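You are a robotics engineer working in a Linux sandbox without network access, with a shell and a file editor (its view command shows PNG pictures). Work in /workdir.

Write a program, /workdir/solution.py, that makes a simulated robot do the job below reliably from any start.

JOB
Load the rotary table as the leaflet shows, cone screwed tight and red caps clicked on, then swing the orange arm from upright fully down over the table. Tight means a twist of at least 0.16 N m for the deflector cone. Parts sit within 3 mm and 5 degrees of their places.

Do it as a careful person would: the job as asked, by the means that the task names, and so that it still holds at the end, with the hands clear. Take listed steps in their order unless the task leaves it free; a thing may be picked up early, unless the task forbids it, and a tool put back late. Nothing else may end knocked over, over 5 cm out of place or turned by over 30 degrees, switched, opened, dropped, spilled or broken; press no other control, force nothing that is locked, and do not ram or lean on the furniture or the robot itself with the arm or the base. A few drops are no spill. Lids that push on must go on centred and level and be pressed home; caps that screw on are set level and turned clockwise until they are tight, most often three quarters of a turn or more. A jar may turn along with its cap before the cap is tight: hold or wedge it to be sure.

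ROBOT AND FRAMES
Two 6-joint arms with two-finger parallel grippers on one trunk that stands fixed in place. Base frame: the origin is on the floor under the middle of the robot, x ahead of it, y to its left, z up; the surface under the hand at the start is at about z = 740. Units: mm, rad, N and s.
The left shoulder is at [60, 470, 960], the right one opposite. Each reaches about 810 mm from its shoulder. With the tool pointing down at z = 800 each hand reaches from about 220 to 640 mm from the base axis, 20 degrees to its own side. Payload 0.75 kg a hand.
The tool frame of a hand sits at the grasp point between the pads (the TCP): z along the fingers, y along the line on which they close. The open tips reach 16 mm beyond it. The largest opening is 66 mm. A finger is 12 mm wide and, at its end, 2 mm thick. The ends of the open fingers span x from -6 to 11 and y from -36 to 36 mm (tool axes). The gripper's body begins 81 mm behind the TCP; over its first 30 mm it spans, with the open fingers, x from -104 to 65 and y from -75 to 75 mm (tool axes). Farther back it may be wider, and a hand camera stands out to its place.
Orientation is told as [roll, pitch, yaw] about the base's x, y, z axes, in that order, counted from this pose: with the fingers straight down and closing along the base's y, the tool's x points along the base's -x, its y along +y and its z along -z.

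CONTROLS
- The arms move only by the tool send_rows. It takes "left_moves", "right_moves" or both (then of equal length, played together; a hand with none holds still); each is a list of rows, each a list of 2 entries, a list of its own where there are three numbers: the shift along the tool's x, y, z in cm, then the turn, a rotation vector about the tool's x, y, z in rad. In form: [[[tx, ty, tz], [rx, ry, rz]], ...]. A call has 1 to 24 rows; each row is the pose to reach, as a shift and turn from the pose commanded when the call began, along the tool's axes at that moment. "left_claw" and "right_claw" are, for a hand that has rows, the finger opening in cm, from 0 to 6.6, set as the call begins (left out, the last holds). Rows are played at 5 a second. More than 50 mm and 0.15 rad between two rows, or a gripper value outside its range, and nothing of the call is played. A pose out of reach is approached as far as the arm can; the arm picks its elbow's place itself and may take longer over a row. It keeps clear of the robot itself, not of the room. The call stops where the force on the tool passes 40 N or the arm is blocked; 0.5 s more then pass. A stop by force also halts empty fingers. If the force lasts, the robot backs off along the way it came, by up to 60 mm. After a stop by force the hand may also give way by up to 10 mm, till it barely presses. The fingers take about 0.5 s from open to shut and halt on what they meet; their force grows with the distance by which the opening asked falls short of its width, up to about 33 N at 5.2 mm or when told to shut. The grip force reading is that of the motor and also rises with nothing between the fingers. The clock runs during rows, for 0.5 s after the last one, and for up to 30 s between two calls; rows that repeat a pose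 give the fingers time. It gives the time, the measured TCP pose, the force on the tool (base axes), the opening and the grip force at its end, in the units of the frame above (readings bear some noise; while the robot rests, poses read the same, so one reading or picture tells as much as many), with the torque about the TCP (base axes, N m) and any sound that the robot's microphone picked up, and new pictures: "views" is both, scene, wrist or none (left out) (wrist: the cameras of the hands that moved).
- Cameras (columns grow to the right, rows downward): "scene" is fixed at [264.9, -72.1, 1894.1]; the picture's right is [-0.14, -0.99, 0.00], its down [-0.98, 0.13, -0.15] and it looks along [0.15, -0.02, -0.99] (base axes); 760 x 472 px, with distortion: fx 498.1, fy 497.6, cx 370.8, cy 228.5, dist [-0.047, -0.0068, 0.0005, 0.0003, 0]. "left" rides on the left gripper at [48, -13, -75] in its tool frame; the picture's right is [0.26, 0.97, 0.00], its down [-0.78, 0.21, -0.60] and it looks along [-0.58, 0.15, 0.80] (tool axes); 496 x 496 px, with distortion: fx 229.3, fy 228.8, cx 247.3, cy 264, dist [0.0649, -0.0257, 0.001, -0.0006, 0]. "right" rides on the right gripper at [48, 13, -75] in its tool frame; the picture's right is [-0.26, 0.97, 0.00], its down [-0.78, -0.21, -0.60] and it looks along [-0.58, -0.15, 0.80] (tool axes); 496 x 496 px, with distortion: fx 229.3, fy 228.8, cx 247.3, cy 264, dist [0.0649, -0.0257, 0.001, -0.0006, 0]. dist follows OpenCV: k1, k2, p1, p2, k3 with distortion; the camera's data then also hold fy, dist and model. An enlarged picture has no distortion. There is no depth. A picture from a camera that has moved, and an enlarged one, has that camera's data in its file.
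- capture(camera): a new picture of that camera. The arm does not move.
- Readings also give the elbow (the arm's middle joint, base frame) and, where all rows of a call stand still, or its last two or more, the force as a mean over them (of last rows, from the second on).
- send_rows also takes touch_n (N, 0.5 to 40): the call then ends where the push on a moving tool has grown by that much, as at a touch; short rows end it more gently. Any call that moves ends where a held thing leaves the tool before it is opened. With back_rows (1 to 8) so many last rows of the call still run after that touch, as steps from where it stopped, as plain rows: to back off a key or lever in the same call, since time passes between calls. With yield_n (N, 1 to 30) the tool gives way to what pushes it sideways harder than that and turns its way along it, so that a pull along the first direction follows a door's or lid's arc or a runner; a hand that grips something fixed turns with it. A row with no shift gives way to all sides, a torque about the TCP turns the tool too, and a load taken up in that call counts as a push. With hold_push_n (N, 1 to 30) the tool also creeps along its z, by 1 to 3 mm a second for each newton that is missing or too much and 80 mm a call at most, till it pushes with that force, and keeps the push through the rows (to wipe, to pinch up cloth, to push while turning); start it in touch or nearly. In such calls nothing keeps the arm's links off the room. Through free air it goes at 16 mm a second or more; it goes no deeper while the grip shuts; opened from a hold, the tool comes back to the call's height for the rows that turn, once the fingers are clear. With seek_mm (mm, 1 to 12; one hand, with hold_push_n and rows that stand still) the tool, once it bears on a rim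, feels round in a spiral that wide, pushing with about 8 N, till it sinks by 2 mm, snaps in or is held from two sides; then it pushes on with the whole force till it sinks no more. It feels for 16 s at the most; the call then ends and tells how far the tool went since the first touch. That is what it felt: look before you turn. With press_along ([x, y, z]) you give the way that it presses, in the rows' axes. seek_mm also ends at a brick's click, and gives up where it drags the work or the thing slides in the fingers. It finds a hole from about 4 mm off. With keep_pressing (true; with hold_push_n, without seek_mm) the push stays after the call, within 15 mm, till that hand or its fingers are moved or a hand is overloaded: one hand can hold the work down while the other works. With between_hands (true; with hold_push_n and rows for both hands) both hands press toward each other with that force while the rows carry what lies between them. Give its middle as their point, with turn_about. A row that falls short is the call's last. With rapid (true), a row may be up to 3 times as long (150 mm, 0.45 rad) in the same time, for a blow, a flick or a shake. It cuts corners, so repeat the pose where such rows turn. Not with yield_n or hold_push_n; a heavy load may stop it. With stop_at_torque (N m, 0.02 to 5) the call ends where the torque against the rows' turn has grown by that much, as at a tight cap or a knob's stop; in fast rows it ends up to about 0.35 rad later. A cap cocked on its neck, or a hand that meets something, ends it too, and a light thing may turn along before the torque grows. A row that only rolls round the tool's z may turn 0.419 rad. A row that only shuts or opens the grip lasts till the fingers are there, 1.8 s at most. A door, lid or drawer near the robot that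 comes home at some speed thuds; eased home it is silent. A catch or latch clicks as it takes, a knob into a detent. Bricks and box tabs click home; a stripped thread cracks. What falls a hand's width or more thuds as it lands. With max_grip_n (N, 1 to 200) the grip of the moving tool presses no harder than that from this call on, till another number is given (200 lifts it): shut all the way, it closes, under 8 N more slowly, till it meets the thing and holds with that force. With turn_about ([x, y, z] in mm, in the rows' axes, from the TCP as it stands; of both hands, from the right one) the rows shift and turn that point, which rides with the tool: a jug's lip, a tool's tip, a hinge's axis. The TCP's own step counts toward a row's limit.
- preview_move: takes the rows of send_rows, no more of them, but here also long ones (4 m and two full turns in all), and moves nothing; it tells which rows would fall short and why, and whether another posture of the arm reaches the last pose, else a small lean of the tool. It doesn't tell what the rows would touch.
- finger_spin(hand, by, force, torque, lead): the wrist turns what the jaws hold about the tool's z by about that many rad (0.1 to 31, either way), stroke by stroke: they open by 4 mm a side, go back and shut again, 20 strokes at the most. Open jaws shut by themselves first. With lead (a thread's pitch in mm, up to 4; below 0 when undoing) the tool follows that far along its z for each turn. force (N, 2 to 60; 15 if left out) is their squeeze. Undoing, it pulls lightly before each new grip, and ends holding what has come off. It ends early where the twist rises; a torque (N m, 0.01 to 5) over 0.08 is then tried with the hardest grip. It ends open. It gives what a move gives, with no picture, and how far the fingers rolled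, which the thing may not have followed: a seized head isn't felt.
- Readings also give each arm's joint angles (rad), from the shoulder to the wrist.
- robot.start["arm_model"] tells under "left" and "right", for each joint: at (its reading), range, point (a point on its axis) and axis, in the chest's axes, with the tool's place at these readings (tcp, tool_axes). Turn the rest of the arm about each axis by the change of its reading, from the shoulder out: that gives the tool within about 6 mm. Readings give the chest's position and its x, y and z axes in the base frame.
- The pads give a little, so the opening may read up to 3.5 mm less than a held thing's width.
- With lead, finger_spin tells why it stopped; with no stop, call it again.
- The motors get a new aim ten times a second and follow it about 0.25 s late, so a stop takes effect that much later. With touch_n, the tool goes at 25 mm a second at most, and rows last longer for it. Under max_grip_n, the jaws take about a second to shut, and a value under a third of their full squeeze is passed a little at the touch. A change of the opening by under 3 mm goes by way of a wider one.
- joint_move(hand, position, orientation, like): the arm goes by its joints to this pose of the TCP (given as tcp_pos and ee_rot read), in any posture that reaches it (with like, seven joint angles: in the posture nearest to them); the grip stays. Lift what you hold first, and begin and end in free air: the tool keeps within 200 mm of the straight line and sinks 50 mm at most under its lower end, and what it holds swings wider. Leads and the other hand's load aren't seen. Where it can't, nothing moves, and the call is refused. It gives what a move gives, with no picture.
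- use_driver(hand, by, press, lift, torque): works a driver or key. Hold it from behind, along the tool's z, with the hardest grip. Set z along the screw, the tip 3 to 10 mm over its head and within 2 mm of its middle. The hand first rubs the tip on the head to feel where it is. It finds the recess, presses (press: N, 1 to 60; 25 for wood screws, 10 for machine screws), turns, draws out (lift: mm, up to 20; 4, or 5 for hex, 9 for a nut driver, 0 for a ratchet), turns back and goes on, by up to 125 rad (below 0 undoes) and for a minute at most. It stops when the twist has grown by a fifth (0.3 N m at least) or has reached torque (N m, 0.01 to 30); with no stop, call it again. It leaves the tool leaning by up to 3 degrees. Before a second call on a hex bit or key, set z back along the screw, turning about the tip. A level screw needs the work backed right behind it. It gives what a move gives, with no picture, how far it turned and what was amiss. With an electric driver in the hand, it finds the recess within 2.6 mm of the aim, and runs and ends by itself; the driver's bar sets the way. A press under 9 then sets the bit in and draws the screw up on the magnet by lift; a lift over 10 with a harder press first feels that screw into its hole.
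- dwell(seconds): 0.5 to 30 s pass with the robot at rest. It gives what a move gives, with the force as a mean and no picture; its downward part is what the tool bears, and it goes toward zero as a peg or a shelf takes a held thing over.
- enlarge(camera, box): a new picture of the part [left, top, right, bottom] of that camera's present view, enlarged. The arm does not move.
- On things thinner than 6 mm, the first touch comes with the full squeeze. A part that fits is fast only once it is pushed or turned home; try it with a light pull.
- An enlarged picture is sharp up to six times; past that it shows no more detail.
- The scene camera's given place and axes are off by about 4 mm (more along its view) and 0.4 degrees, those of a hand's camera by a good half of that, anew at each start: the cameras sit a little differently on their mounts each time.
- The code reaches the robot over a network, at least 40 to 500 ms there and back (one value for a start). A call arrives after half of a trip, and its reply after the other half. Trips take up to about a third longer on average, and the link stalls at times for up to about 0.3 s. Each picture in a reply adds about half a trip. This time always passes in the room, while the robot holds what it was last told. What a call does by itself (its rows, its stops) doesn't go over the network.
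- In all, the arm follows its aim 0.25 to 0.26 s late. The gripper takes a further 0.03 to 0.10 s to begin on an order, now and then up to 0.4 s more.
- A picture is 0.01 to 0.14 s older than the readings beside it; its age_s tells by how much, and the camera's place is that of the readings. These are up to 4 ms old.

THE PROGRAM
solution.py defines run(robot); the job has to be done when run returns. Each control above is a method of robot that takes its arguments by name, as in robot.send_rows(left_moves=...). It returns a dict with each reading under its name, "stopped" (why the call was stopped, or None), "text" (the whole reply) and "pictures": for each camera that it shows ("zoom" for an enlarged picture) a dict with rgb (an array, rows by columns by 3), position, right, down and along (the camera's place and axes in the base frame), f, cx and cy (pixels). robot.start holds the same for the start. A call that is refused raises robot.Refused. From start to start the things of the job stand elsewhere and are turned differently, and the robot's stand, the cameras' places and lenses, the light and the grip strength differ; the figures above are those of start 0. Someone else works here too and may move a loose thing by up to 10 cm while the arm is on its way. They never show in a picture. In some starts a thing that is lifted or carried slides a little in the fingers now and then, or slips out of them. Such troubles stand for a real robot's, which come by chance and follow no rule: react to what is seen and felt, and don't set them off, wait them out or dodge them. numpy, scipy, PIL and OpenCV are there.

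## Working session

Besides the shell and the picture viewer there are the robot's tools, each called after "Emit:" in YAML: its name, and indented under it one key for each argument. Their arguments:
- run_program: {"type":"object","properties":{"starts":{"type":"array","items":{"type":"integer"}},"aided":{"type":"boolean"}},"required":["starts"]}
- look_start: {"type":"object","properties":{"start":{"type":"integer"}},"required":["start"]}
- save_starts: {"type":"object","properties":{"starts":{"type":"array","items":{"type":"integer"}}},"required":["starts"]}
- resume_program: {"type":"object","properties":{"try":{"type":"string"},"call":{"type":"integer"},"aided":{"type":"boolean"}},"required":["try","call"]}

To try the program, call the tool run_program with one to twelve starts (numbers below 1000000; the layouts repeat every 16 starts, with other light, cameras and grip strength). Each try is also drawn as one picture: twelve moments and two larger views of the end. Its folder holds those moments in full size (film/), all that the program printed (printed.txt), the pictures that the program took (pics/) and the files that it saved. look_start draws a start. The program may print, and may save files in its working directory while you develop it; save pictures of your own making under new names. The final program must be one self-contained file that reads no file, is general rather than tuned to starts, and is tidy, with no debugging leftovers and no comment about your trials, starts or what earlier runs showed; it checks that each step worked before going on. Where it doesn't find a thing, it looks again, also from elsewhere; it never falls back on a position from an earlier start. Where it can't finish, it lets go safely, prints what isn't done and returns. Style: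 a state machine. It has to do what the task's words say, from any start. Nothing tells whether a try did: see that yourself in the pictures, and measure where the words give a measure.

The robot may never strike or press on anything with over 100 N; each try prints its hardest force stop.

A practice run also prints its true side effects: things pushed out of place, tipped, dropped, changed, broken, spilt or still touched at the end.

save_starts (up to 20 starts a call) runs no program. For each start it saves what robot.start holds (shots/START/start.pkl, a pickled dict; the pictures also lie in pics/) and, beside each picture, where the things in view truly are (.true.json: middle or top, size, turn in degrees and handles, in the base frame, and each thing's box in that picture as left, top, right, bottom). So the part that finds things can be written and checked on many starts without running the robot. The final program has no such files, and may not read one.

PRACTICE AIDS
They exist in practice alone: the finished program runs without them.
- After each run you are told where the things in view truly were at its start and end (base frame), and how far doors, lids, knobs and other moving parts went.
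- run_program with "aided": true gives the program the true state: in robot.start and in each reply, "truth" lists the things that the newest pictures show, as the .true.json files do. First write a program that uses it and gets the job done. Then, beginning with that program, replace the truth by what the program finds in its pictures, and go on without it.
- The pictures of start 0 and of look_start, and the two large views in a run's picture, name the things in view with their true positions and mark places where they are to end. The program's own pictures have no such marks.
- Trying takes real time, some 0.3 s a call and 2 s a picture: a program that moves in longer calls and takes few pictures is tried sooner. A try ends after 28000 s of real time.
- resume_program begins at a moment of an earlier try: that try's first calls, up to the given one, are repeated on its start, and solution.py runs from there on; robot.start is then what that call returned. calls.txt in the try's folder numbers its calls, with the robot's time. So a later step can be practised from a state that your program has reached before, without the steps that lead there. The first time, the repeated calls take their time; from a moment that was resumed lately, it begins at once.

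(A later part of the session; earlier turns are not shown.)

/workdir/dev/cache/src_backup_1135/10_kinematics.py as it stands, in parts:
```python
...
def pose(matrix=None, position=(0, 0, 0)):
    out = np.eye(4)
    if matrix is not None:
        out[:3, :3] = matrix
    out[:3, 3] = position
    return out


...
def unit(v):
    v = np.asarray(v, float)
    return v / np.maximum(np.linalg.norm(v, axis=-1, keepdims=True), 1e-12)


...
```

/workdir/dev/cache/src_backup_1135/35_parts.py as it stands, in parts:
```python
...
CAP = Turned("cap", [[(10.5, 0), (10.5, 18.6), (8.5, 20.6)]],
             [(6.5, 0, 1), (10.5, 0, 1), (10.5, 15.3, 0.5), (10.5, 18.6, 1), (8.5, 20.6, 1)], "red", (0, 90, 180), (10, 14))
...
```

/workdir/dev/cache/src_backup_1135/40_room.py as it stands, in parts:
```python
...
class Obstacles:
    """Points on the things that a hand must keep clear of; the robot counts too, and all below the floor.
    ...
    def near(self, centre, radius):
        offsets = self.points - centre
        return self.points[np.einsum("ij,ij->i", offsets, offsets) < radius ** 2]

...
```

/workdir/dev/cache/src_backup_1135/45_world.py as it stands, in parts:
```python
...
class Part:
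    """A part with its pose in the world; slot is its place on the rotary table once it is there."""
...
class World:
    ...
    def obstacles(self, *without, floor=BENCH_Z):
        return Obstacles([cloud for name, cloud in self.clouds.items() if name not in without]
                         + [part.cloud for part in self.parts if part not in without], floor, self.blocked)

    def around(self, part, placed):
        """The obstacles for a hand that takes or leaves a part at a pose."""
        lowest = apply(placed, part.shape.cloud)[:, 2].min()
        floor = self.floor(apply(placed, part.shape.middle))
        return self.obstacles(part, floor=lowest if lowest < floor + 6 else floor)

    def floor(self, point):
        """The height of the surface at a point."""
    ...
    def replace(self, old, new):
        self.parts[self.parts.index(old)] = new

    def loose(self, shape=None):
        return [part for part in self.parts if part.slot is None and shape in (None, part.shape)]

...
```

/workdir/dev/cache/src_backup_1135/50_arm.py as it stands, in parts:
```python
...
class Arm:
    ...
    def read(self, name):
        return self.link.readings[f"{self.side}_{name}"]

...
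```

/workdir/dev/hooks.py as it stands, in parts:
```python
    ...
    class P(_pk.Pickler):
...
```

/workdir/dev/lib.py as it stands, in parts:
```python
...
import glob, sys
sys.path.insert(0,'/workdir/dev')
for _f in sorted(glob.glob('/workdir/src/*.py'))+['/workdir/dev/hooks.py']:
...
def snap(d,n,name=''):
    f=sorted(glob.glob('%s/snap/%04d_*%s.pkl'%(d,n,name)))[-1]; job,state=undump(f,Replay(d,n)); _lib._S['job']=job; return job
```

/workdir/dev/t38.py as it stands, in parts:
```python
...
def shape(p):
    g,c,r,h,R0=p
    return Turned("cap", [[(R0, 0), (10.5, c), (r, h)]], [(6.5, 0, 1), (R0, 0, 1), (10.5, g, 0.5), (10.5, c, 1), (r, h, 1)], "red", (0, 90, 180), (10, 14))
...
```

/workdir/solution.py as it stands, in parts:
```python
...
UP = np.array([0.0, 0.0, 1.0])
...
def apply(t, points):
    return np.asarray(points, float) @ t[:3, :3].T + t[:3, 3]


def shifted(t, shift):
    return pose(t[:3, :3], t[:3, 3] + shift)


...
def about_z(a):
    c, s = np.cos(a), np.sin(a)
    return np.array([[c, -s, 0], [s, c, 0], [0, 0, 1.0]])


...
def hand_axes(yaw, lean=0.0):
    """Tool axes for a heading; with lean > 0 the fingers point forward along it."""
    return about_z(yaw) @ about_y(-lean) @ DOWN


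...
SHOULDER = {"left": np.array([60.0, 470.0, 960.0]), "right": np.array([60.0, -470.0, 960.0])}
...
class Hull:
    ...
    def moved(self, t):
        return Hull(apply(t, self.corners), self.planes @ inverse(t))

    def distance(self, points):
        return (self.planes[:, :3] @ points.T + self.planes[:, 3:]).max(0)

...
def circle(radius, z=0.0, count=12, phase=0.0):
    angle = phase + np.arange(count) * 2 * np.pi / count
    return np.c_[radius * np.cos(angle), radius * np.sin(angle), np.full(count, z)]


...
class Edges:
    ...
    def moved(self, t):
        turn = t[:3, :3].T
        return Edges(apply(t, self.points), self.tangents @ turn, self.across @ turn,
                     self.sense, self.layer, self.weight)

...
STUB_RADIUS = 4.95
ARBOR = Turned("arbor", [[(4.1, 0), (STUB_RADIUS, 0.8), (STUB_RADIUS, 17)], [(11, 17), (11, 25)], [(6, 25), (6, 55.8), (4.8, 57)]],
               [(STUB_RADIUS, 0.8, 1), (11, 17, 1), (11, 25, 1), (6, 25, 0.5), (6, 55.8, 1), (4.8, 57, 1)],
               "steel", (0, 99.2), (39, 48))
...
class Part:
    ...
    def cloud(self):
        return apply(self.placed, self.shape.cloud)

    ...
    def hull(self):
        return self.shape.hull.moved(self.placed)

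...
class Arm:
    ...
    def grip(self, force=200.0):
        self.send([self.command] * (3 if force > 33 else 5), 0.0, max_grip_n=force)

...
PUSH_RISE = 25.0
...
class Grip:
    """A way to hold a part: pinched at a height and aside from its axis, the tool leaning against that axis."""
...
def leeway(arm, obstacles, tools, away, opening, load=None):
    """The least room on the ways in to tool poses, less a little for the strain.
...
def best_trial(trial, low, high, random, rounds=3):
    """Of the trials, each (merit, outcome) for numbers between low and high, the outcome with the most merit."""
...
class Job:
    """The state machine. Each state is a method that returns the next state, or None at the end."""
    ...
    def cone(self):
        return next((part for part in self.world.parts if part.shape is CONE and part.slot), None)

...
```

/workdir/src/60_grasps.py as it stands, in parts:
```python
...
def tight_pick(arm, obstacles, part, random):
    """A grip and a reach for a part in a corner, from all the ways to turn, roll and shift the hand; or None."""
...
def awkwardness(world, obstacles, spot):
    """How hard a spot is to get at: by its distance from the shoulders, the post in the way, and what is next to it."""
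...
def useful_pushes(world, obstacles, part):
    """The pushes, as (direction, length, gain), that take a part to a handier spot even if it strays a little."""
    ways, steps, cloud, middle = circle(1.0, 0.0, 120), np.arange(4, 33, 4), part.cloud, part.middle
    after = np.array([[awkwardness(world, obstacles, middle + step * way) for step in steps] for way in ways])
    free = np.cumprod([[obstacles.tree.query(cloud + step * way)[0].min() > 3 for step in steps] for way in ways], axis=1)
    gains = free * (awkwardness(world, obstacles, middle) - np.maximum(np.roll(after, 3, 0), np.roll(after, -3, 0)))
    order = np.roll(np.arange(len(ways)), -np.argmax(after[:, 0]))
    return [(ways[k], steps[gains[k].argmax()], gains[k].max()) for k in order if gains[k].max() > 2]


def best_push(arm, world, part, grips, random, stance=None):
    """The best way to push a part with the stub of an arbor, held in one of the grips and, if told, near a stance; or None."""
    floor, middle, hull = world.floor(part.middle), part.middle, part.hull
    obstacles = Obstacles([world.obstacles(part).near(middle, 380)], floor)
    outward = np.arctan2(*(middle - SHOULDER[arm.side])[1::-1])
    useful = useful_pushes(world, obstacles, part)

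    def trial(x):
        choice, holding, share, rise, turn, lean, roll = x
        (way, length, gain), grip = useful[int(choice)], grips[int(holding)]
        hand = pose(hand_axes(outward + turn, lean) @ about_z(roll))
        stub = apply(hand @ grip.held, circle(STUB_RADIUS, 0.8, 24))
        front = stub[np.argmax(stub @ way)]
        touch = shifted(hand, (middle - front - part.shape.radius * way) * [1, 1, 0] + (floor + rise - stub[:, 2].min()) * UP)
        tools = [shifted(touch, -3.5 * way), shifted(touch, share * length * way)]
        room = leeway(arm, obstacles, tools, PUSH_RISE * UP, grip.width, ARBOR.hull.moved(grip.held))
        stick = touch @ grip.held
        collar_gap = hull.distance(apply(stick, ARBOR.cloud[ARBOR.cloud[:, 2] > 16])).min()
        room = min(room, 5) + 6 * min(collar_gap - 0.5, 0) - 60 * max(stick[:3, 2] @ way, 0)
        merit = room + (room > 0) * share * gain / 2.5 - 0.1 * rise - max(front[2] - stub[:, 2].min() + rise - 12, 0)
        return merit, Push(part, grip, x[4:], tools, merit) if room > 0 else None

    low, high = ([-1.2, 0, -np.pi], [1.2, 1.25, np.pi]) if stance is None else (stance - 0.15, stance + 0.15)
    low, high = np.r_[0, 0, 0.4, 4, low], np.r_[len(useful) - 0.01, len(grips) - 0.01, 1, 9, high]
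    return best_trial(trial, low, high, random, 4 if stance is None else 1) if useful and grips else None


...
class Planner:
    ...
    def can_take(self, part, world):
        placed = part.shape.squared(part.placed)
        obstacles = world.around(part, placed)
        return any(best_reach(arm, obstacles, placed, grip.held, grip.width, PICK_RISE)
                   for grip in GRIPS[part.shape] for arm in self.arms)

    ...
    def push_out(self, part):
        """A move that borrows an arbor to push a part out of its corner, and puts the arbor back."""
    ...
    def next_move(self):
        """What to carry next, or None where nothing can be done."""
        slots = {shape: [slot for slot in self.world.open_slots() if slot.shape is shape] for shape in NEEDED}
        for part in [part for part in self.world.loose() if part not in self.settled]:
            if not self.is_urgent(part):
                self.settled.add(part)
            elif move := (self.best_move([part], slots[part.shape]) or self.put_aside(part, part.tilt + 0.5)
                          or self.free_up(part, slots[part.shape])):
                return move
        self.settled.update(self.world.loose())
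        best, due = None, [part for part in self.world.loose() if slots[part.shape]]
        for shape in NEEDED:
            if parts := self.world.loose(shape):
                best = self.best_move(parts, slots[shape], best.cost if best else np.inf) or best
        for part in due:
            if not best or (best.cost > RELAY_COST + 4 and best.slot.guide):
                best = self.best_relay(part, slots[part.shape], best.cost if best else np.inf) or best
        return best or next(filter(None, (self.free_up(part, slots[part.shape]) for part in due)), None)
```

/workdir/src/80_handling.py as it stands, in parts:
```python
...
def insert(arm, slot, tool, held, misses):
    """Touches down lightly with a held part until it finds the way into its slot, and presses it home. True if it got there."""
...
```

```bash
cd /workdir; export OMP_NUM_THREADS=1 OPENBLAS_NUM_THREADS=1; cat > dev/t50.py <<'E'
import sys,time; sys.path.insert(0,'/workdir/dev')
from lib import *
job=snap('/workdir/runs/030_start41',163,'choose'); w=job.world; c=w.table[:3,3]
cap=min(w.loose(CAP),key=lambda p:np.linalg.norm(p.middle-c-[128,68,-38]))
for xy in eval(sys.argv[1]):
    new=Part(CAP,pose(None,[c[0]+xy[0],c[1]+xy[1],cap.placed[2,3]]),.5); w.replace(cap,new); cap=new
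    ob=w.around(cap,cap.placed); out=[]
    for arm in job.planner.arms:
        t=time.time(); p=tight_pick(arm,ob,cap,job.planner.random)
        out.append((arm.side,p and round(p[1].cost,1),p and round(p[1].room,1),round(time.time()-t)))
    o=Obstacles([w.obstacles(cap).near(cap.middle,380)],w.floor(cap.middle))
    u=useful_pushes(w,o,cap)
    print(xy,'plain',job.planner.can_take(cap,w),out,'useful',len(u),[(round(np.degrees(np.arctan2(a[1],a[0]))),int(b),round(g)) for a,b,g in u[::4]],flush=True)
E
(timeout 200 python3 dev/t50.py "[(126,60),(126,66),(130,60),(126,75)]" > /tmp/a.txt 2>&1 & timeout 200 python3 dev/t50.py "[(134,62),(134,70),(140,66),(150,63)]" > /tmp/b.txt 2>&1; wait); cat /tmp/a.txt /tmp/b.txt | cut -c1-400
```

```text
(126, 60) plain False [('left', None, None, 4), ('right', None, None, 10)] useful 4 [(60, 20, 2)]
(126, 66) plain False [('left', np.float64(-0.2), np.float64(1.3), 4), ('right', None, None, 9)] useful 4 [(60, 20, 2)]
(130, 60) plain False [('left', None, None, 3), ('right', None, None, 9)] useful 24 [(60, 16, 2), (72, 24, 8), (84, 32, 19), (96, 24, 20), (108, 8, 8), (120, 4, 5)]
(126, 75) plain False [('left', np.float64(-1.6), np.float64(2.7), 5), ('right', np.float64(3.5), np.float64(-2.1), 8)] useful 3 [(63, 24, 3)]
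(134, 62) plain False [('left', None, None, 5), ('right', None, None, 11)] useful 43 [(66, 32, 4), (78, 32, 14), (90, 32, 22), (102, 28, 25), (114, 16, 17), (126, 8, 10), (138, 8, 10), (150, 4, 5), (162, 4, 4), (174, 4, 3), (-174, 4, 3)]
(134, 70) plain False [('left', np.float64(-2.5), np.float64(3.9), 4), ('right', np.float64(3.1), np.float64(-1.6), 8)] useful 43 [(66, 24, 3), (78, 32, 12), (90, 32, 21), (102, 28, 24), (114, 16, 17), (126, 8, 9), (138, 8, 10), (150, 4, 5), (162, 4, 4), (174, 4, 3), (-174, 4, 3)]
(140, 66) plain False [('left', None, None, 2), ('right', np.float64(2.6), np.float64(-1.0), 8)] useful 48 [(66, 28, 2), (78, 32, 11), (90, 32, 20), (102, 32, 28), (114, 28, 29), (126, 20, 24), (138, 16, 20), (150, 12, 14), (162, 12, 13), (174, 12, 10), (-174, 12, 8), (-162, 12, 5)]
(150, 63) plain False [('left', None, None, 1), ('right', np.float64(3.4), np.float64(-2.3), 10)] useful 54 [(54, 28, 3), (66, 28, 18), (78, 32, 27), (90, 32, 36), (102, 32, 45), (114, 32, 52), (126, 32, 56), (138, 28, 53), (150, 24, 47), (162, 24, 44), (174, 20, 36), (-174, 20, 31), (-162, 24, 25), (-150, 20, 7)]
```

```bash
cd /workdir; export OMP_NUM_THREADS=1 OPENBLAS_NUM_THREADS=1; cat > dev/t51.py <<'E'
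import sys,time; sys.path.insert(0,'/workdir/dev')
from lib import *
job=snap('/workdir/runs/030_start41',163,'choose'); w=job.world; T=w.table; c=T[:3,3]; P=job.planner
part=min(w.loose(CAP),key=lambda p:np.linalg.norm(p.middle-c-[128,68,-38]))
arm=next(a for a in P.arms if a.side==sys.argv[1]); rnd=np.random.default_rng(1)
def test(xy,deg,top,length=12):
    part.placed=pose(None,T[:3,3]+[*xy,-48]); floor,middle,hull=740,part.middle,part.hull
    obstacles=Obstacles([w.obstacles(part).near(middle,380)],floor); outward=np.arctan2(*(middle-SHOULDER[arm.side])[1::-1]); way=about_z(np.radians(deg))[:,0]
    def trial(x):
        gl,rise,turn,lean,roll=x; grip=Grip(ARBOR,54.0,gl)
        hand=pose(hand_axes(outward+turn,lean)@about_z(roll))
        stub=apply(hand@grip.held,circle(STUB_RADIUS,0.8,24)); front=stub[np.argmax(stub@way)]
        touch=shifted(hand,(middle-front-part.shape.radius*way)*[1,1,0]+(floor+rise-stub[:,2].min())*UP)
        tools=[shifted(touch,-3.5*way),shifted(touch,length*way)]
        room=leeway(arm,obstacles,tools,PUSH_RISE*UP,grip.width,ARBOR.hull.moved(grip.held)); stick=touch@grip.held
        cg=hull.distance(apply(stick,ARBOR.cloud[ARBOR.cloud[:,2]>16])).min()
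        room=min(room,8)+6*min(cg-0.5,0)-60*max(stick[:3,2]@way,0)-max(front[2]-stub[:,2].min()+rise-top-3,0)
        return room,(round(room,1),np.round(x,2))
    return [best_trial(trial,[-1.2,4,-1.2,0,-np.pi],[1.2,top,1.2,1.25,np.pi],rnd,1) for _ in range(2)]
for spec in sys.argv[2:]:
    x,y,top,*degs=map(int,spec.split(','))
    for deg in degs:
        t=time.time(); r=test((x,y),deg,top); print(arm.side,(x,y),'top',top,deg,'%.0fs'%(time.time()-t),[float(a[0]) for a in r],max(r,key=lambda a:a[0])[1],flush=True)
E
(timeout 150 python3 dev/t51.py left 126,60,9,90,120 126,60,15,70,90,120 150,63,9,110,130,150,165 150,63,15,110,130 > /tmp/a.txt 2>&1 & timeout 150 python3 dev/t51.py right 126,60,9,60,90 126,60,15,45,70,90 150,63,9,70,100 150,63,15,70,100,130 > /tmp/b.txt 2>&1; wait); cat /tmp/a.txt /tmp/b.txt | cut -c1-400; sed -n '/^CAP = /,/^NEEDED/p;/^ARBOR = /,/^[A-Z_]* = /p' solution.py
```

```text
left (126, 60) top 9 90 8s [-12.9, -12.9] [ 0.85  9.   -0.37  0.94  0.5 ]
left (126, 60) top 9 120 8s [-12.3, -11.7] [ 1.12  8.78 -0.2   1.1  -0.16]
left (126, 60) top 15 70 13s [2.5, 2.2] [ 0.76 14.91  0.06  0.92  0.1 ]
left (126, 60) top 15 90 13s [2.5, 2.5] [ 0.74 14.96 -0.12  0.85  0.37]
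left (126, 60) top 15 120 13s [2.4, -1.1] [ 1.19 14.92 -0.33  1.09  0.53]
left (150, 63) top 9 110 10s [-9.3, -10.4] [-0.71  8.98 -0.08  0.94 -2.74]
left (150, 63) top 9 130 12s [-7.7, -7.8] [ 0.94  8.83 -0.15  1.1   0.2 ]
left (150, 63) top 9 150 11s [0.2, 0.9] [ 0.88  8.94 -0.11  1.1  -0.59]
left (150, 63) top 9 165 11s [8.0, 8.0] [ 0.83  6.96  0.04  0.97 -0.9 ]
left (150, 63) top 15 110 11s [3.0, 2.7] [ 1.06 14.99 -0.2   1.07  0.57]
left (150, 63) top 15 130 12s [-3.9, -3.4] [ 0.94 14.92  0.14  1.1   0.14]
right (126, 60) top 9 60 8s [-14.8, -14.7] [ 0.4   8.99 -0.57  0.6  -0.37]
right (126, 60) top 9 90 9s [-13.1, -12.9] [ 0.23  8.98 -0.61  0.62 -0.08]
right (126, 60) top 15 45 12s [1.2, 2.2] [ 0.96 14.95 -0.98  0.76  0.13]
right (126, 60) top 15 70 16s [2.7, 2.4] [ 0.66 14.99 -0.71  0.83 -0.07]
right (126, 60) top 15 90 13s [2.8, 2.9] [-0.35 14.98 -0.59  0.6  -2.65]
right (150, 63) top 9 70 16s [0.5, 0.5] [ 0.21  8.99 -0.78  0.8  -0.6 ]
right (150, 63) top 9 100 8s [-11.0, -11.2] [-0.21  9.   -0.79  0.67 -2.21]
right (150, 63) top 15 70 14s [4.3, 4.5] [ 0.12 15.   -0.86  0.82 -0.54]
right (150, 63) top 15 100 17s [3.7, 3.6] [-0.15 14.98 -0.7   0.69 -1.77]
right (150, 63) top 15 130 14s [-4.1, 5.3] [ 1.19 14.88 -0.76  1.05 -0.13]
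ARBOR = Turned("arbor", [[(4.1, 0), (STUB_RADIUS, 0.8), (STUB_RADIUS, 17)], [(11, 17), (11, 25)], [(6, 25), (6, 55.8), (4.8, 57)]],
               [(STUB_RADIUS, 0.8, 1), (11, 17, 1), (11, 25, 1), (6, 25, 0.5), (6, 55.8, 1), (4.8, 57, 1)],
               "steel", (0, 99.2), (39, 48))
CAP = Turned("cap", [[(10.5, 0), (10.5, 18.6), (8.5, 20.6)]],
CAP = Turned("cap", [[(10.5, 0), (10.5, 18.6), (8.5, 20.6)]],
             [(6.5, 0, 1), (10.5, 0, 1), (10.5, 15.3, 0.5), (10.5, 18.6, 1), (8.5, 20.6, 1)], "red", (0, 90, 180), (10, 14))
CONE = Turned("cone", [[(18, 0), (18, 16)], [(17, 16.3), (1.8, 34)]], [(18, 0, 1), (17, 16.3, 1), (1.8, 34, 1)],
              "dark", (0, 90, 131.6), (9, 12))
SMALL_GEAR, LARGE_GEAR = Gear("small gear", 14), Gear("large gear", 24)
SOCKET = Turned("socket", [[(12, 0), (12, SOCKET_TOP)]], [(12, 0, 1), (12, SOCKET_TOP, 1), (6.3, SOCKET_TOP, 1)], "dark")
HUB = Turned("hub", [[(14, 0), (14, HUB_TOP)], [(3.3, HUB_TOP), (3.3, STUD_TOP)]], [(14, 0, 1), (14, HUB_TOP, 1), (3.3, STUD_TOP, 1)])
HANDLE = Turned("handle", [[(11, 157), (11, 195), (9, 197)]], [(11, 157, 1), (11, 195, 1), (9, 197, 1)], "dark")
NOZZLE = Turned("nozzle", [[(9.5, 12), (9.5, 28)], [(6.5, 28), (6.5, 44)]], [(9.5, 28, 1), (6.5, 44, 1)])
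NEEDED = {CONE: 1, ARBOR: 6, SMALL_GEAR: 3, LARGE_GEAR: 3, CAP: 6}
```

```bash
cd /workdir; export OMP_NUM_THREADS=1 OPENBLAS_NUM_THREADS=1; cat > dev/t52.py <<'E'
import sys,time; sys.path.insert(0,'/workdir/dev')
from lib import *
import lib
job=snap('/workdir/runs/030_start41',163,'choose'); w=job.world; c=w.table[:3,3]
cap=min(w.loose(CAP),key=lambda p:np.linalg.norm(p.middle-c-[128,68,-38]))
def bt(trial, low, high, random, rounds=3):
    loss=lambda x:-trial(x)[0]
    res=[]
    for _ in range(4):
        starts = np.array(sorted(random.uniform(low, high, (500, len(low))), key=loss)[:28])
        x=differential_evolution(loss, np.c_[low, high], maxiter=60, tol=0, init=starts, polish=False, seed=random).x
        res.append((round(trial(x)[0],1),x.round(2)))
    return sorted(res,key=lambda r:-r[0])
lib.best_trial=bt
arm=next(a for a in job.planner.arms if a.side==sys.argv[1])
for xy in eval(sys.argv[2]):
    cap.placed=pose(None,[c[0]+xy[0],c[1]+xy[1],cap.placed[2,3]])
    r=tight_pick(arm,w.around(cap,cap.placed),cap,job.planner.random)
    print(arm.side,xy,[float(a[0]) for a in r],r[0][1],flush=True)
E
(timeout 100 python3 dev/t52.py left "[(126,60),(126,63),(130,60),(134,62),(140,66),(150,63)]" > /tmp/c.txt 2>&1 & timeout 100 python3 dev/t52.py right "[(126,60),(134,62),(150,63)]" > /tmp/d.txt 2>&1; wait); cat /tmp/c.txt /tmp/d.txt
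```

```text
left (126, 60) [-5.4, -5.8, -20.8, -21.8] [-1.    1.04  0.04  0.07 -0.86 20.75  2.01]
left (126, 63) [-0.1, -0.7, -1.4, -2.0] [-1.06  0.99 -0.    0.04 -0.81 20.76  2.03]
left (130, 60) [-5.4, -6.4, -17.7, -24.3] [-0.99  1.01 -0.   -0.27 -2.82 18.6   2.27]
left (134, 62) [-1.9, -2.2, -34.9, -36.4] [-0.96  1.01 -0.    0.19 -2.75 18.53  2.18]
left (140, 66) [-0.6, -1.6, -6.3, -18.9] [-0.88  0.99 -0.   -0.19 -2.42 18.86  2.55]
left (150, 63) [-314.0, -314.0, -314.0, -314.0] [ 2.37 -0.98  0.   -0.08  7.   21.    4.64]
right (126, 60) [-8.1, -8.2, -8.6, -8.9] [-2.72 -0.45 -0.25  0.15 -3.85 18.46  5.93]
right (134, 62) [-4.3, -5.7, -5.8, -5.9] [ 0.31  0.56  0.22 -0.1   3.43 19.12  6.52]
right (150, 63) [-2.7, -7.7, -12.9, -26.5] [ 0.14  0.67  0.12 -0.26  1.05 19.97  3.13]
```

```bash
cd /workdir; export OMP_NUM_THREADS=1 OPENBLAS_NUM_THREADS=1; grep -A3 "   push \[" runs/030_start41/log.txt | grep "push\| at " | cut -c1-120; cp -r src dev/cache/src_1325
python3 - <<'E'
p='/workdir/src/60_grasps.py'; s=open(p).read()
def sub(a,b):
    global s
    assert s.count(a)==1,a
    s=s.replace(a,b)
sub('''    ways, steps, cloud, middle = circle(1.0, 0.0, 120), np.arange(4, 33, 4), part.cloud, part.middle
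    after = np.array([[awkwardness(world, obstacles, middle + step * way) for step in steps] for way in ways])
    free = np.cumprod([[obstacles.tree.query(cloud + step * way)[0].min() > 3 for step in steps] for way in ways], axis=1)
''','''    ways, steps, hull, middle = circle(1.0, 0.0, 120), np.arange(4, 33, 4), part.hull, part.middle
    after = np.array([[awkwardness(world, obstacles, middle + step * way) for step in steps] for way in ways])
    points = obstacles.near(middle, part.shape.radius + 55)
    least = hull.distance(points).min(initial=3.5) - 0.5  # a part that stands against something may slide along it
    free = np.cumprod([[hull.distance(points - step * way).min(initial=np.inf) > least for step in steps] for way in ways], axis=1)
''')
sub('''        room = min(room, 5) + 6 * min(collar_gap - 0.5, 0) - 60 * max(stick[:3, 2] @ way, 0)
        merit = room + (room > 0) * share * gain / 2.5 - 0.1 * rise - max(front[2] - stub[:, 2].min() + rise - 12, 0)
''','''        contact = front[2] - stub[:, 2].min() + rise
        room = min(room, 5) + 6 * min(collar_gap - 0.5, 0) - 60 * max(stick[:3, 2] @ way, 0) - 3 * max(contact - highest, 0)
        merit = room + (room > 0) * share * gain / 2.5 - 0.1 * rise - max(contact - 12, 0)
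''')
sub('''    useful = useful_pushes(world, obstacles, part)
''','''    useful, highest = useful_pushes(world, obstacles, part), part.cloud[:, 2].max() - floor - 4
''')
sub("len(grips) - 0.01, 1, 9, high]","len(grips) - 0.01, 1, 15, high]")
sub('''        self.settled.update(self.world.loose())
''','''        if not self.world.loose(ARBOR):
            self.settled.update(self.world.loose())
''')
open(p,'w').write(s)
E
cat > dev/t53.py <<'E'
import sys,time; sys.path.insert(0,'/workdir/dev')
from lib import *
job=snap('/workdir/runs/030_start41',163,'choose'); w=job.world; c=w.table[:3,3]; P=job.planner
cap=min(w.loose(CAP),key=lambda p:np.linalg.norm(p.middle-c-[128,68,-38]))
for xy in eval(sys.argv[1]):
    cap.placed=pose(None,[c[0]+xy[0],c[1]+xy[1],740]); P.pushes=0
    t=time.time(); m=P.push_out(cap)
    if m:
        q=m.push; s=(q.tools[1]-q.tools[0])[:3,3]; st=q.tools[0]@q.grip.held; stub=apply(st,circle(STUB_RADIUS,.8,24))
        print(xy,m.arm.side,s.round(),'merit %.1f'%q.merit,'low %.1f contact %.1f tilt %.0f'%(stub[:,2].min()-740,stub[np.argmax(stub@unit(s)),2]-740,np.degrees(np.arccos(st[2,2]))),'%.0fs'%(time.time()-t),flush=True)
    else: print(xy,None,'%.0fs'%(time.time()-t),flush=True)
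E
(timeout 200 python3 dev/t53.py "[(126,60),(125,56),(150,63),(134,62)]" > /tmp/a.txt 2>&1 & timeout 200 python3 dev/t53.py "[(126,62),(130,58),(150,63),(140,66)]" > /tmp/b.txt 2>&1; wait); cat /tmp/a.txt /tmp/b.txt | cut -c1-400
```

```text
[76 172]   push [150.3   63.58 -38.  ] [-22.62   6.06   0.  ] 19.43
[82 191]   at [ 0.02 -0.08 -0.79]
[83 194]   at [-1.59 -0.36 -2.53]
[137 289]   push [200.1   70.33 -37.35] [ 3.37 21.3   0.  ] 5.92
[142 312]   at [-0.65 -1.09 -3.34]
[143 315]   at [ 0.14 -2.09 -0.74]
[191 440]   push [203.77  85.22 -38.41] [-22.07  -7.17   0.  ] 9.42
[195 454]   at [-0.63 -0.33 -0.87]
[196 458]   at [-0.26  0.2  -0.64]
[226 533]   push [185.64  77.53 -37.92] [-9.18 34.28  0.  ] 13.8
[230 557]   at [ 0.04 -0.13 -0.63]
[231 560]   at [ 0.04 -0.25 -1.16]
[278 665]   push [178.83 107.24 -38.32] [-32.42  14.43   0.  ] 21.72
[294 695]   at [-0.29 -0.13 -0.56]
[296 703]   at [-0.87 -0.56 -2.2 ]
(126, 60) right [ 0. 35.  0.] merit 6.7 low 12.6 contact 13.0 tilt 5 51s
(125, 56) left [ 0. 35.  0.] merit 6.6 low 13.7 contact 13.8 tilt 0 47s
(150, 63) left [-23.   2.   0.] merit 18.8 low 4.2 contact 7.6 tilt 46 50s
(126, 62) left [ 0. 35.  0.] merit 6.5 low 12.0 contact 13.2 tilt 14 47s
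(130, 58) left [ 0. 35.  0.] merit 6.4 low 13.2 contact 13.4 tilt 2 46s
(150, 63) left [-23.   4.   0.] merit 19.2 low 4.8 contact 9.8 tilt 63 49s
```

```bash
cd /workdir; sed -n 80,94p runs/037_start57/calls.txt; cat > dev/stopcone.py <<'E'
LIMIT=1100
_choose=Job.choose
def choose(self):
    if self.cone(): return self.finish
    return _choose(self)
Job.choose=choose
E
grep -n "LIMIT\|def run\|def step\|_step" dev/hooks.py; cat dev/build.py | head -40; rm -f STOP; python3 dev/build.py dev dev/stopcone.py; tail -12 solution.py
```

```text
80 221.0 s enlarge
81 221.6 s enlarge
82 222.1 s enlarge
83 222.6 s enlarge
84 223.1 s enlarge
85 223.5 s enlarge
86 224.0 s enlarge
87 224.6 s enlarge
88 225.0 s enlarge
89 241.4 s send_rows
90 241.7 s enlarge
91 247.0 s send_rows
92 247.3 s enlarge
93 282.3 s send_rows
94 286.7 s send_rows
68:RESUME=None; LIMIT=2400
69:def run(robot):
84:        if _os.path.exists('/workdir/STOP') or _tm.time()-_S['t0']>LIMIT: print('dev limit'); break
"""python3 dev/build.py [dev|final]: writes solution.py from the source parts."""
import sys,glob,re,ast
mode=sys.argv[1]
src='\n\n'.join(open(f).read().strip('\n')+'\n' for f in sorted(glob.glob('/workdir/src/*.py')))
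if mode=='final':
    tree=ast.parse(src); lines=src.split('\n'); drop=set()
    for n in ast.walk(tree):
        if isinstance(n,ast.Expr) and isinstance(n.value,ast.Call) and getattr(n.value.func,'id','')=='note': drop|=set(range(n.lineno-1,n.end_lineno))
    src='\n'.join(l for i,l in enumerate(lines) if i not in drop); ast.parse(src); assert 'note(' not in src
else:
    src+='\n\nimport sys; sys.path.insert(0,"/workdir/dev")\nexec(open("/workdir/dev/hooks.py").read())\n'
    if len(sys.argv)>2: src+=open(sys.argv[2]).read()
open('/workdir/solution.py','w').write(src); print(len(src.split('\n')),'lines')
2797 lines
    while state:
        state = job.step(state)


import sys; sys.path.insert(0,"/workdir/dev")
exec(open("/workdir/dev/hooks.py").read())
LIMIT=1100
_choose=Job.choose
def choose(self):
    if self.cone(): return self.finish
    return _choose(self)
Job.choose=choose
```

Emit:
resume_program:
  try: "037_start57"
  call: 88

```text
start 57: the program crashed; ended at 225 s after 0 calls; force stops 0; side effects: none; picture: runs/038_start57/film.png
truly, at the start (base frame, mm): arbor middle [446.0, 174.0, 768.0], turned 111.0 degrees; large gear middle [313.0, -161.0, 748.0], turned 28.0 degrees; arbor middle [291.0, 43.0, 768.0], turned 106.0 degrees; small gear middle [385.0, -486.0, 752.0], turned -102.0 degrees; arbor middle [381.0, 286.0, 768.0], turned -106.0 degrees; large gear middle [612.0, -271.0, 748.0], turned 144.0 degrees; arbor middle [309.0, 243.0, 768.0], turned 164.0 degrees; small gear middle [563.0, -512.0, 748.0], turned 0.0 degrees; arbor middle [486.0, 20.0, 768.0], turned 32.0 degrees; large gear middle [365.0, -317.0, 752.0], turned -27.0 degrees; arbor middle [308.0, 132.0, 768.0], turned -41.0 degrees; small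 gear middle [504.0, -603.0, 748.0], turned 40.0 degrees; mask cap middle [489.0, 199.0, 754.0], turned 20.0 degrees; mask cap middle [296.0, -1.0, 750.0], turned -87.0 degrees; mask cap middle [605.0, -57.0, 750.0], turned -159.0 degrees; mask cap middle [655.0, -51.0, 750.0], turned 115.0 degrees
truly, at the end (base frame, mm): arbor middle [446.0, 174.0, 768.0], turned 111.0 degrees; large gear middle [313.0, -161.0, 748.0], turned 28.0 degrees; arbor middle [291.0, 43.0, 768.0], turned 106.0 degrees; small gear middle [385.0, -486.0, 752.0], turned -102.0 degrees; arbor middle [381.0, 286.0, 768.0], turned -106.0 degrees; large gear middle [612.0, -271.0, 748.0], turned 144.0 degrees; arbor middle [314.0, 239.0, 768.0], turned 162.0 degrees; small gear middle [563.0, -512.0, 748.0], turned 0.0 degrees; arbor middle [486.0, 20.0, 768.0], turned 32.0 degrees; large gear middle [365.0, -317.0, 752.0], turned -27.0 degrees; arbor middle [308.0, 132.0, 768.0], turned -41.0 degrees; small gear middle [504.0, -603.0, 748.0], turned 40.0 degrees; mask cap middle [489.0, 199.0, 754.0], turned 20.0 degrees; mask cap middle [296.0, -1.0, 750.0], turned -87.0 degrees; mask cap middle [581.0, -60.0, 750.0], turned -148.0 degrees; mask cap middle [655.0, -51.0, 750.0], turned 115.0 degrees
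Traceback (most recent call last):
  File "<string>", line 73, in run
  File "solution.py", line 2379, in __init__
    self.arms = [Arm(self.link, side) for side in ("right", "left")]
                 ~~~^^^^^^^^^^^^^^^^^
  File "solution.py", line 1223, in __init__
    self.lens = View(link.readings["pictures"][side])
                     ~~~~~~~~~~~~~~~~~~~~~~~~~^^^^^^
KeyError: 'right'
```

```bash
cd /workdir; python3 dev/build.py final; d=$(ls -d runs/* | tail -1); echo $d; grep -i "approach\|push\| at \[.*\]$\|locate cap\|trouble" $d/log.txt | cut -c1-190
```

```text
2769 lines
runs/038_start57
```

```bash
cd /workdir; sed -n 66,90p dev/hooks.py; sed -n '/^class Link/,/^class Arm/p' solution.py; grep -n "arm_model\|\.start\b\|readings\[\"pictures" solution.py
cat >> dev/stopcone.py <<'E'
_run=run
def run(robot):
    pics={}
    for cam in ('scene','left','right'):
        r=robot.capture(camera=cam); pics.update(r['pictures'])
    robot.start={**robot.start,**r,'pictures':pics}
    return _run(robot)
E
python3 dev/build.py dev dev/stopcone.py
```

```text
        job.first_areas=[(View(_rec.pic(d,e)),None,None) for e in R[max(k-10,0):k] if e[1]=='enlarge']
    return job,name
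RESUME=None; LIMIT=2400
def run(robot):
    robot=_S['rec']=_rec.Rec(robot); _S['f']=open('log.txt','a'); _os.makedirs('snap',exist_ok=True)
    _G['print']=lambda *a:(log('!!',*a),sys.stdout.write(' '.join(map(str,a))[:110]+'\n'))
    if RESUME: job,name=undump(RESUME,robot); job.link.readings=dict(robot.start); state=getattr(job,name)
    else: job=Job(robot); state=job.prepare
    _S['job']=job; k=0
    while state:
        k+=1; dump((job,state.__name__),'snap/%04d_%03d_%s.pkl'%(robot.n,k,state.__name__)); m=job.move; t=_tm.process_time()
        extra=''
        if state==job.approach: extra='%s %s at %s tilt %.0f -> %s cost %.1f room %.1f lean %.2f%s'%(m.arm.side,m.part.shape.name,_rig(m.part.middle).round(),np.degrees(m.part.tilt),('slot' if m.slot.guide else 'STOP')+str(_rig(m.slot.placed[:3,3]).round()),m.cost,m.pick.room,np.arctan2(*(-m.grip.held[[0,2],2])),'' if m.grip in GRIPS[m.part.shape] else (' PUSH %s %s by %s'%(m.push.part.shape.name,_rig(m.push.part.middle).round(),(m.push.tools[1]-m.push.tools[0])[:3,3].round()) if m.push else ' TIGHT'))
        log(state.__name__.upper(),extra); was=state
        try: state=job.step(state)
        except Exception: log(_tb.format_exc()); sys.stdout.write(_tb.format_exc()[-600:]); break
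        if _tm.process_time()-t>4: log('  cpu %.0f'%(_tm.process_time()-t))
        if was.__name__ in ('prepare','survey','sweep','hunt') and job.world: log('  missing',[s.name for s in job.world.missing()],'low',[(p.shape.name,round(float(p.score),2),_rig(p.middle).round().tolist()) for p in sorted(job.world.loose(),key=lambda p:p.score)[:3]])
        if _os.path.exists('/workdir/STOP') or _tm.time()-_S['t0']>LIMIT: print('dev limit'); break
    log('real time %.0f'%(_tm.time()-_S['t0']))
class Link:
    """The robot, with its newest readings and the sounds so far kept."""

    def __init__(self, robot):
        self.robot = robot
        self.readings = dict(robot.start)
        self.heard = ""

    def call(self, control, **arguments):
        try:
            reply = getattr(self.robot, control)(**arguments)
        except self.robot.Refused as refusal:
            raise Trouble(f"{control} was refused: {refusal}") from None
        if "time" in reply:
            self.readings = reply
            self.heard += str(reply.get("heard") or "")
        return reply

    def picture(self, camera, window=None):
        if window is None:
            return View(self.call("capture", camera=camera)["pictures"][camera])
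        return View(self.call("enlarge", camera=camera, box=[int(v) for v in window])["pictures"]["zoom"])


def gravity_torque(side, q):
    tool, points, axes = chain(side, q)
    bodies = [(1, 0.8, points[1] + 0.68 * (points[2] - points[1])),
              (2, 0.75, points[2] + 0.52 * (points[3] - points[2])),
              (4, 0.1, points[4] + 45 * tool[:3, 2]), (5, 0.85, apply(tool, [-12, 0, -95]))]
    torque = np.zeros(6)
    for last, mass, centre in bodies:
        arm = centre - points
        torque += 9.81e-3 * mass * (arm[:, 0] * axes[:, 1] - arm[:, 1] * axes[:, 0]) * (np.arange(6) <= last)
    return torque


class Arm:
1184:        self.readings = dict(robot.start)
1220:        self.lens = View(link.readings["pictures"][side])
2804 lines
```

Emit:
resume_program:
  try: "037_start57"
  call: 88

```text
start 57: the program ran to its end; ended at 618 s after 148 calls; force stops 0; side effects: none; picture: runs/039_start57/film.png
truly, at the start (base frame, mm): arbor middle [446.0, 174.0, 768.0], turned 111.0 degrees; large gear middle [313.0, -161.0, 748.0], turned 28.0 degrees; arbor middle [291.0, 43.0, 768.0], turned 106.0 degrees; small gear middle [385.0, -486.0, 752.0], turned -102.0 degrees; arbor middle [381.0, 286.0, 768.0], turned -106.0 degrees; large gear middle [612.0, -271.0, 748.0], turned 144.0 degrees; arbor middle [309.0, 243.0, 768.0], turned 164.0 degrees; small gear middle [563.0, -512.0, 748.0], turned 0.0 degrees; arbor middle [486.0, 20.0, 768.0], turned 32.0 degrees; large gear middle [365.0, -317.0, 752.0], turned -27.0 degrees; arbor middle [308.0, 132.0, 768.0], turned -41.0 degrees; small gear middle [504.0, -603.0, 748.0], turned 40.0 degrees; mask cap middle [489.0, 199.0, 754.0], turned 20.0 degrees; mask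 cap middle [296.0, -1.0, 750.0], turned -87.0 degrees; mask cap middle [605.0, -57.0, 750.0], turned -159.0 degrees; mask cap middle [655.0, -51.0, 750.0], turned 115.0 degrees
truly, at the end (base frame, mm): arbor middle [446.0, 174.0, 768.0], turned 111.0 degrees; large gear middle [313.0, -161.0, 748.0], turned 28.0 degrees; arbor middle [291.0, 43.0, 768.0], turned 106.0 degrees; small gear middle [385.0, -486.0, 752.0], turned -102.0 degrees; arbor middle [381.0, 286.0, 768.0], turned -106.0 degrees; large gear middle [612.0, -271.0, 748.0], turned 144.0 degrees; arbor middle [314.0, 239.0, 768.0], turned 162.0 degrees; small gear middle [563.0, -512.0, 748.0], turned 0.0 degrees; arbor middle [486.0, 20.0, 768.0], turned 32.0 degrees; large gear middle [365.0, -317.0, 752.0], turned -27.0 degrees; arbor middle [309.0, 132.0, 768.0], turned -35.0 degrees; small gear middle [504.0, -603.0, 748.0], turned 40.0 degrees; mask cap middle [489.0, 199.0, 754.0], turned 20.0 degrees; mask cap middle [296.0, -1.0, 750.0], turned -87.0 degrees; mask cap middle [303.0, -89.0, 750.0], turned -133.0 degrees; mask cap middle [655.0, -51.0, 750.0], turned 115.0 degrees
Not done: 6 of 6 arbor not in place; 3 of 3 small gear not in place; 3 of 3 large gear not in place; 6 of 6 ca
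```

```bash
cd /workdir; python3 dev/build.py final; d=$(ls -d runs/* | tail -1); echo $d; grep -i "approach\|push\| at \[.*\]$\|locate cap\|trouble" $d/log.txt | cut -c1-190
```

```text
2769 lines
runs/039_start57
[49 355] APPROACH right arbor at [-146.  252.  -20.] tilt 0 -> STOP[-146.  253.  -48.] cost -6.7 room 21.9 lean 0.60 PUSH cap [126.  60. -38.] by [ 0. 35.  0.]
[54 400]   at [-0.03 -0.15  1.  ]
[56 404] PUSH 
[59 409]   locate cap score 0.38 at [126.5  60.4 -37.8] moved [ 0.26  0.84 -0.07] turn 1.0 tilt 1.0 zoom 4.1
[59 409]   push [126.27  59.56 -37.75] [ 0.   35.47  0.  ] 6.95
[64 431]   at [2.66 2.18 2.23]
[65 434]   at [-0.47  0.01 -0.23]
[88 472]   locate cap score 0.09 at [202.1  71.1 -37.3] moved [3.74 2.79 0.19] turn 5.6 tilt 92.0 zoom 5.0
[92 484]   locate cap score 0.06 at [209.5  57.2 -37.2] moved [7.26 2.72 0.23] turn 12.2 tilt 86.6 zoom 5.0
[108 528] APPROACH left cap at [126.  90. -38.] tilt 0 -> STOP[-150.   30.  -48.] cost -2.4 room 4.0 lean 0.78 TIGHT
[110 550]   locate cap score 0.48 at [126.1  90.4 -38.2] moved [ 0.04 -0.08 -0.4 ] turn 0.3 tilt 0.3 zoom 3.7
[114 556]   at [-0.91 -0.25  2.51]
[126 577]   locate cap score 0.60 at [-151.7   31.   -37.8] moved [-1.72  0.95 -0.07] turn 0.1 tilt 0.1 zoom 4.0
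[126 577] APPROACH right cone at [-171. -317.  -31.] tilt 0 -> slot[ 0.  0. 15.] cost 1.6 room 21.8 lean -0.00
[132 593]   at [-1.59  0.43 -0.08]
```

```bash
cd /workdir; grep -v "there \|cpu" runs/039_start57/log.txt | cut -c1-230 | sed -n 1,90p; sed -n '/^# ---.*finding things in pictures/,/^# ---.*the arms/p' solution.py | sed -n '/^def find_parts/,$p' | head -150
```

```text
[0 225] PREPARE 
[5 229]   fixture leaflet 0.46 (array([303.42, 188.83, -48.  ]), np.float64(1.4074331488955036))
[5 229]   fixture blue tray 0.58 (array([ -35.28, -288.68,  -47.96]), np.float64(1.6936979900568523))
[6 229]   fixture rack 0.55 (array([-74.41, 250.48, -48.25]), np.float64(-0.09043696358694253))
[7 229]   fixture steel tray 0.44 (array([ 79.06, 271.91, -47.86]), np.float64(-0.008786299959455412))
[18 229]   missing ['cap'] low [('arbor', 0.28, [-139.0, 359.0, -19.0]), ('arbor', 0.32, [-73.0, 406.0, -19.0]), ('arbor', 0.38, [-8.0, 294.0, -20.0])]
[18 229] CALIBRATE 
[20 274] sight left share 0.91 n 356 True err [-4.08 10.97 -1.01] [-0.49  2.76  0.39]
[22 281] sight left share 0.78 n 299 True err [-3.52 -0.19  0.9 ] [-0.06  0.03 -0.07]
[24 286] sight left share 0.84 n 282 True err [ 0.38  0.2  -0.22] [ 0.14 -0.05  0.05]
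[26 293] sight left share 0.94 n 368 True err [-0.16 -0.64 -0.09] [ 0.05  0.07 -0.12]
[28 295] sight left share 0.91 n 344 True err [-0.2   0.62 -0.7 ] [ 0.02  0.01 -0.02]
[30 300] sight left share 0.87 n 305 True err [ 0.24 -0.19  0.19] [-0.19 -0.05  0.04]
[33 311] sight right share 0.92 n 399 True err [-2.3   4.73 -4.21] [ 0.57 -0.75 -2.9 ]
[35 318] sight right share 0.82 n 267 True err [ 1.81 -2.51 -0.46] [-0.38  0.22 -0.46]
[37 323] sight right share 0.90 n 421 True err [-3.09  2.86  0.6 ] [ 0.17 -0.38 -0.09]
[40 334] sight right share 0.89 n 343 True err [-0.02  0.29 -0.27] [ 0.03 -0.31  0.09]
[42 339] sight right share 0.88 n 336 True err [-0.32  0.22  0.29] [-0.04  0.06 -0.01]
[44 341] sight right share 0.86 n 332 True err [0.05 0.21 0.47] [ 0.08  0.07 -0.  ]
[44 341] CHOOSE 
[44 341] VERIFY 
[46 345]   locate arbor score 0.45 at [-140.9  359.   -22. ] moved [-1.72 -0.36 -2.54] turn 0.3 tilt 0.3 zoom 5.0
[46 345] CHOOSE 
[46 345] SWEEP 
[49 355]   missing [] low [('arbor', 0.29, [-141.0, 359.0, -22.0]), ('arbor', 0.32, [-73.0, 406.0, -19.0]), ('arbor', 0.38, [-8.0, 294.0, -20.0])]
[49 355] CHOOSE 
[49 355] APPROACH right arbor at [-146.  252.  -20.] tilt 0 -> STOP[-146.  253.  -48.] cost -6.7 room 21.9 lean 0.60 PUSH cap [126.  60. -38.] by [ 0. 35.  0.]
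[52 395]   locate arbor score 0.42 at [-147.   251.5  -21.6] moved [-1.37 -0.95 -2.13] turn 0.4 tilt 0.3 zoom 3.6
[52 395] PICK 
[54 400]   at [-0.03 -0.15  1.  ]
[56 404] PUSH 
[58 409]   in hand arbor score 0.38 at [121.9  39.7  16.9] moved [ 0.4   0.34 -0.26] turn 0.7 tilt 12.7 zoom 3.0
[59 409]   locate cap score 0.38 at [126.5  60.4 -37.8] moved [ 0.26  0.84 -0.07] turn 1.0 tilt 1.0 zoom 4.1
[59 409]   push [126.27  59.56 -37.75] [ 0.   35.47  0.  ] 6.95
[64 431]   at [2.66 2.18 2.23]
[65 434]   at [-0.47  0.01 -0.23]
[66 436] CARRY 
[68 442] AIM 
[69 442]   in hand arbor score 0.40 at [-146.9  253.1   20.1] moved [ 3.14 -0.01  2.22] turn 2.8 tilt 2.3 zoom 3.0
[69 442] PLACE 
[74 451] CHECK 
[75 451]   locate arbor score 0.41 at [-146.9  251.7  -21.7] moved [-1.27 -0.82 -2.19] turn 0.4 tilt 0.3 zoom 3.5
[75 451] SURVEY 
[86 456]   missing [] low [('cap', 0.18, [198.0, 68.0, -37.0]), ('arbor', 0.29, [-147.0, 252.0, -22.0]), ('arbor', 0.29, [-141.0, 359.0, -22.0])]
[86 456] CHOOSE 
[86 456] VERIFY 
[88 472]   locate cap score 0.09 at [202.1  71.1 -37.3] moved [3.74 2.79 0.19] turn 5.6 tilt 92.0 zoom 5.0
[88 472]   askew cap score 0.07 at [192.1  79.  -27.3] moved [-6.27 10.77 10.23] turn 2.6 tilt 86.9 zoom 5.0
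[88 472] CHOOSE 
[88 472] SWEEP 
[90 478]   missing [] low [('cap', 0.2, [202.0, 55.0, -37.0]), ('arbor', 0.29, [-147.0, 252.0, -22.0]), ('arbor', 0.29, [-141.0, 359.0, -22.0])]
[90 478] CHOOSE 
[90 478] VERIFY 
[92 484]   locate cap score 0.06 at [209.5  57.2 -37.2] moved [7.26 2.72 0.23] turn 12.2 tilt 86.6 zoom 5.0
[92 484]   askew cap score 0.06 at [194.8  68.1 -38.1] moved [-7.43 13.62 -0.66] turn 6.9 tilt 85.5 zoom 5.0
[92 484] CHOOSE 
[92 484] SWEEP 
[94 488]   missing ['cap'] low [('arbor', 0.29, [-147.0, 252.0, -22.0]), ('arbor', 0.29, [-141.0, 359.0, -22.0]), ('arbor', 0.32, [-73.0, 406.0, -19.0])]
[94 488] CHOOSE 
[94 488] SWEEP 
[96 493]   missing ['cap'] low [('arbor', 0.29, [-147.0, 252.0, -22.0]), ('arbor', 0.29, [-141.0, 359.0, -22.0]), ('arbor', 0.32, [-73.0, 406.0, -19.0])]
[96 493] CHOOSE 
[96 493] SWEEP 
[98 497]   missing ['cap'] low [('arbor', 0.29, [-147.0, 252.0, -22.0]), ('arbor', 0.29, [-141.0, 359.0, -22.0]), ('arbor', 0.32, [-73.0, 406.0, -19.0])]
[98 497] CHOOSE 
[98 497] SWEEP 
[101 507]   missing ['cap'] low [('arbor', 0.29, [-147.0, 252.0, -22.0]), ('arbor', 0.29, [-141.0, 359.0, -22.0]), ('arbor', 0.32, [-73.0, 406.0, -19.0])]
[101 507] CHOOSE 
[101 507] SWEEP 
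[103 514]   missing ['cap'] low [('arbor', 0.29, [-147.0, 252.0, -22.0]), ('arbor', 0.29, [-141.0, 359.0, -22.0]), ('arbor', 0.32, [-73.0, 406.0, -19.0])]
[103 514] CHOOSE 
[103 514] SWEEP 
[106 524]   missing ['cap'] low [('arbor', 0.29, [-147.0, 252.0, -22.0]), ('arbor', 0.29, [-141.0, 359.0, -22.0]), ('arbor', 0.32, [-73.0, 406.0, -19.0])]
[106 524] CHOOSE 
[106 524] SWEEP 
[108 528]   missing ['cap'] low [('arbor', 0.29, [-147.0, 252.0, -22.0]), ('arbor', 0.29, [-141.0, 359.0, -22.0]), ('arbor', 0.32, [-73.0, 406.0, -19.0])]
[108 528] CHOOSE 
[108 528] APPROACH left cap at [126.  90. -38.] tilt 0 -> STOP[-150.   30.  -48.] cost -2.4 room 4.0 lean 0.78 TIGHT
[110 550]   locate cap score 0.48 at [126.1  90.4 -38.2] moved [ 0.04 -0.08 -0.4 ] turn 0.3 tilt 0.3 zoom 3.7
[110 550] PICK 
[114 556]   at [-0.91 -0.25  2.51]
[116 560] CARRY 
[117 563] AIM 
[118 563]   in hand cap score 0.23 at [-150.7   27.8    5.4] moved [-2.25  1.16 -2.41] turn 2.8 tilt 2.9 zoom 3.0
[118 563]   in hand cap score 0.32 at [-151.3   24.9    4.4] moved [-3.44  1.34  0.48] turn 15.9 tilt 15.9 zoom 3.0
[118 563] CARRY 
[119 569] AIM 
[120 569]   in hand cap score 0.35 at [-152.7   30.6    3.9] moved [ 1.46 -0.45 -1.35] turn 1.7 tilt 1.7 zoom 3.0
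[120 569] PLACE 
[125 577] CHECK 
def find_parts(world, areas):
    """Seeks the missing parts in areas given as (picture, centre, half): upright ones first, then fallen ones."""
    finds = []
    for fallen, least in ((False, SURE_SCORE), (True, LEAST_SCORE)):
        finds += [part for view, centre, half in areas for part in search(view, world, world.missing(), centre, half, fallen)]
        adopt(world, finds, least)
    return finds


def is_gone(part, views, world):
    """Whether the picture that has a part most in its middle should show it and does not."""
    view = min(views, key=lambda view: np.abs(view.pixels(apply(inverse(view.eye), part.middle)) / view.size - 0.5).max())
    hulls = [hull.moved(inverse(view.eye)) for hull in world.bulk + world.solids(part) if hull.hides(view.eye[:3, 3], part.cloud).any()]
    if support(view, part.shape.outline, part.placed, 0.5, hulls) is None:
        return False
    starts = [part.placed @ pose(about_z(phase)) for phase in part.shape.phases]
    score = max(refine(view, part.shape, placed, at_rest(placed), hulls).score for placed in starts)
    return score < 0.7 * LEAST_SCORE or not has_colour(view, part.shape, part.placed, hulls)


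# ---------------------------------------------------------------- the arms
```

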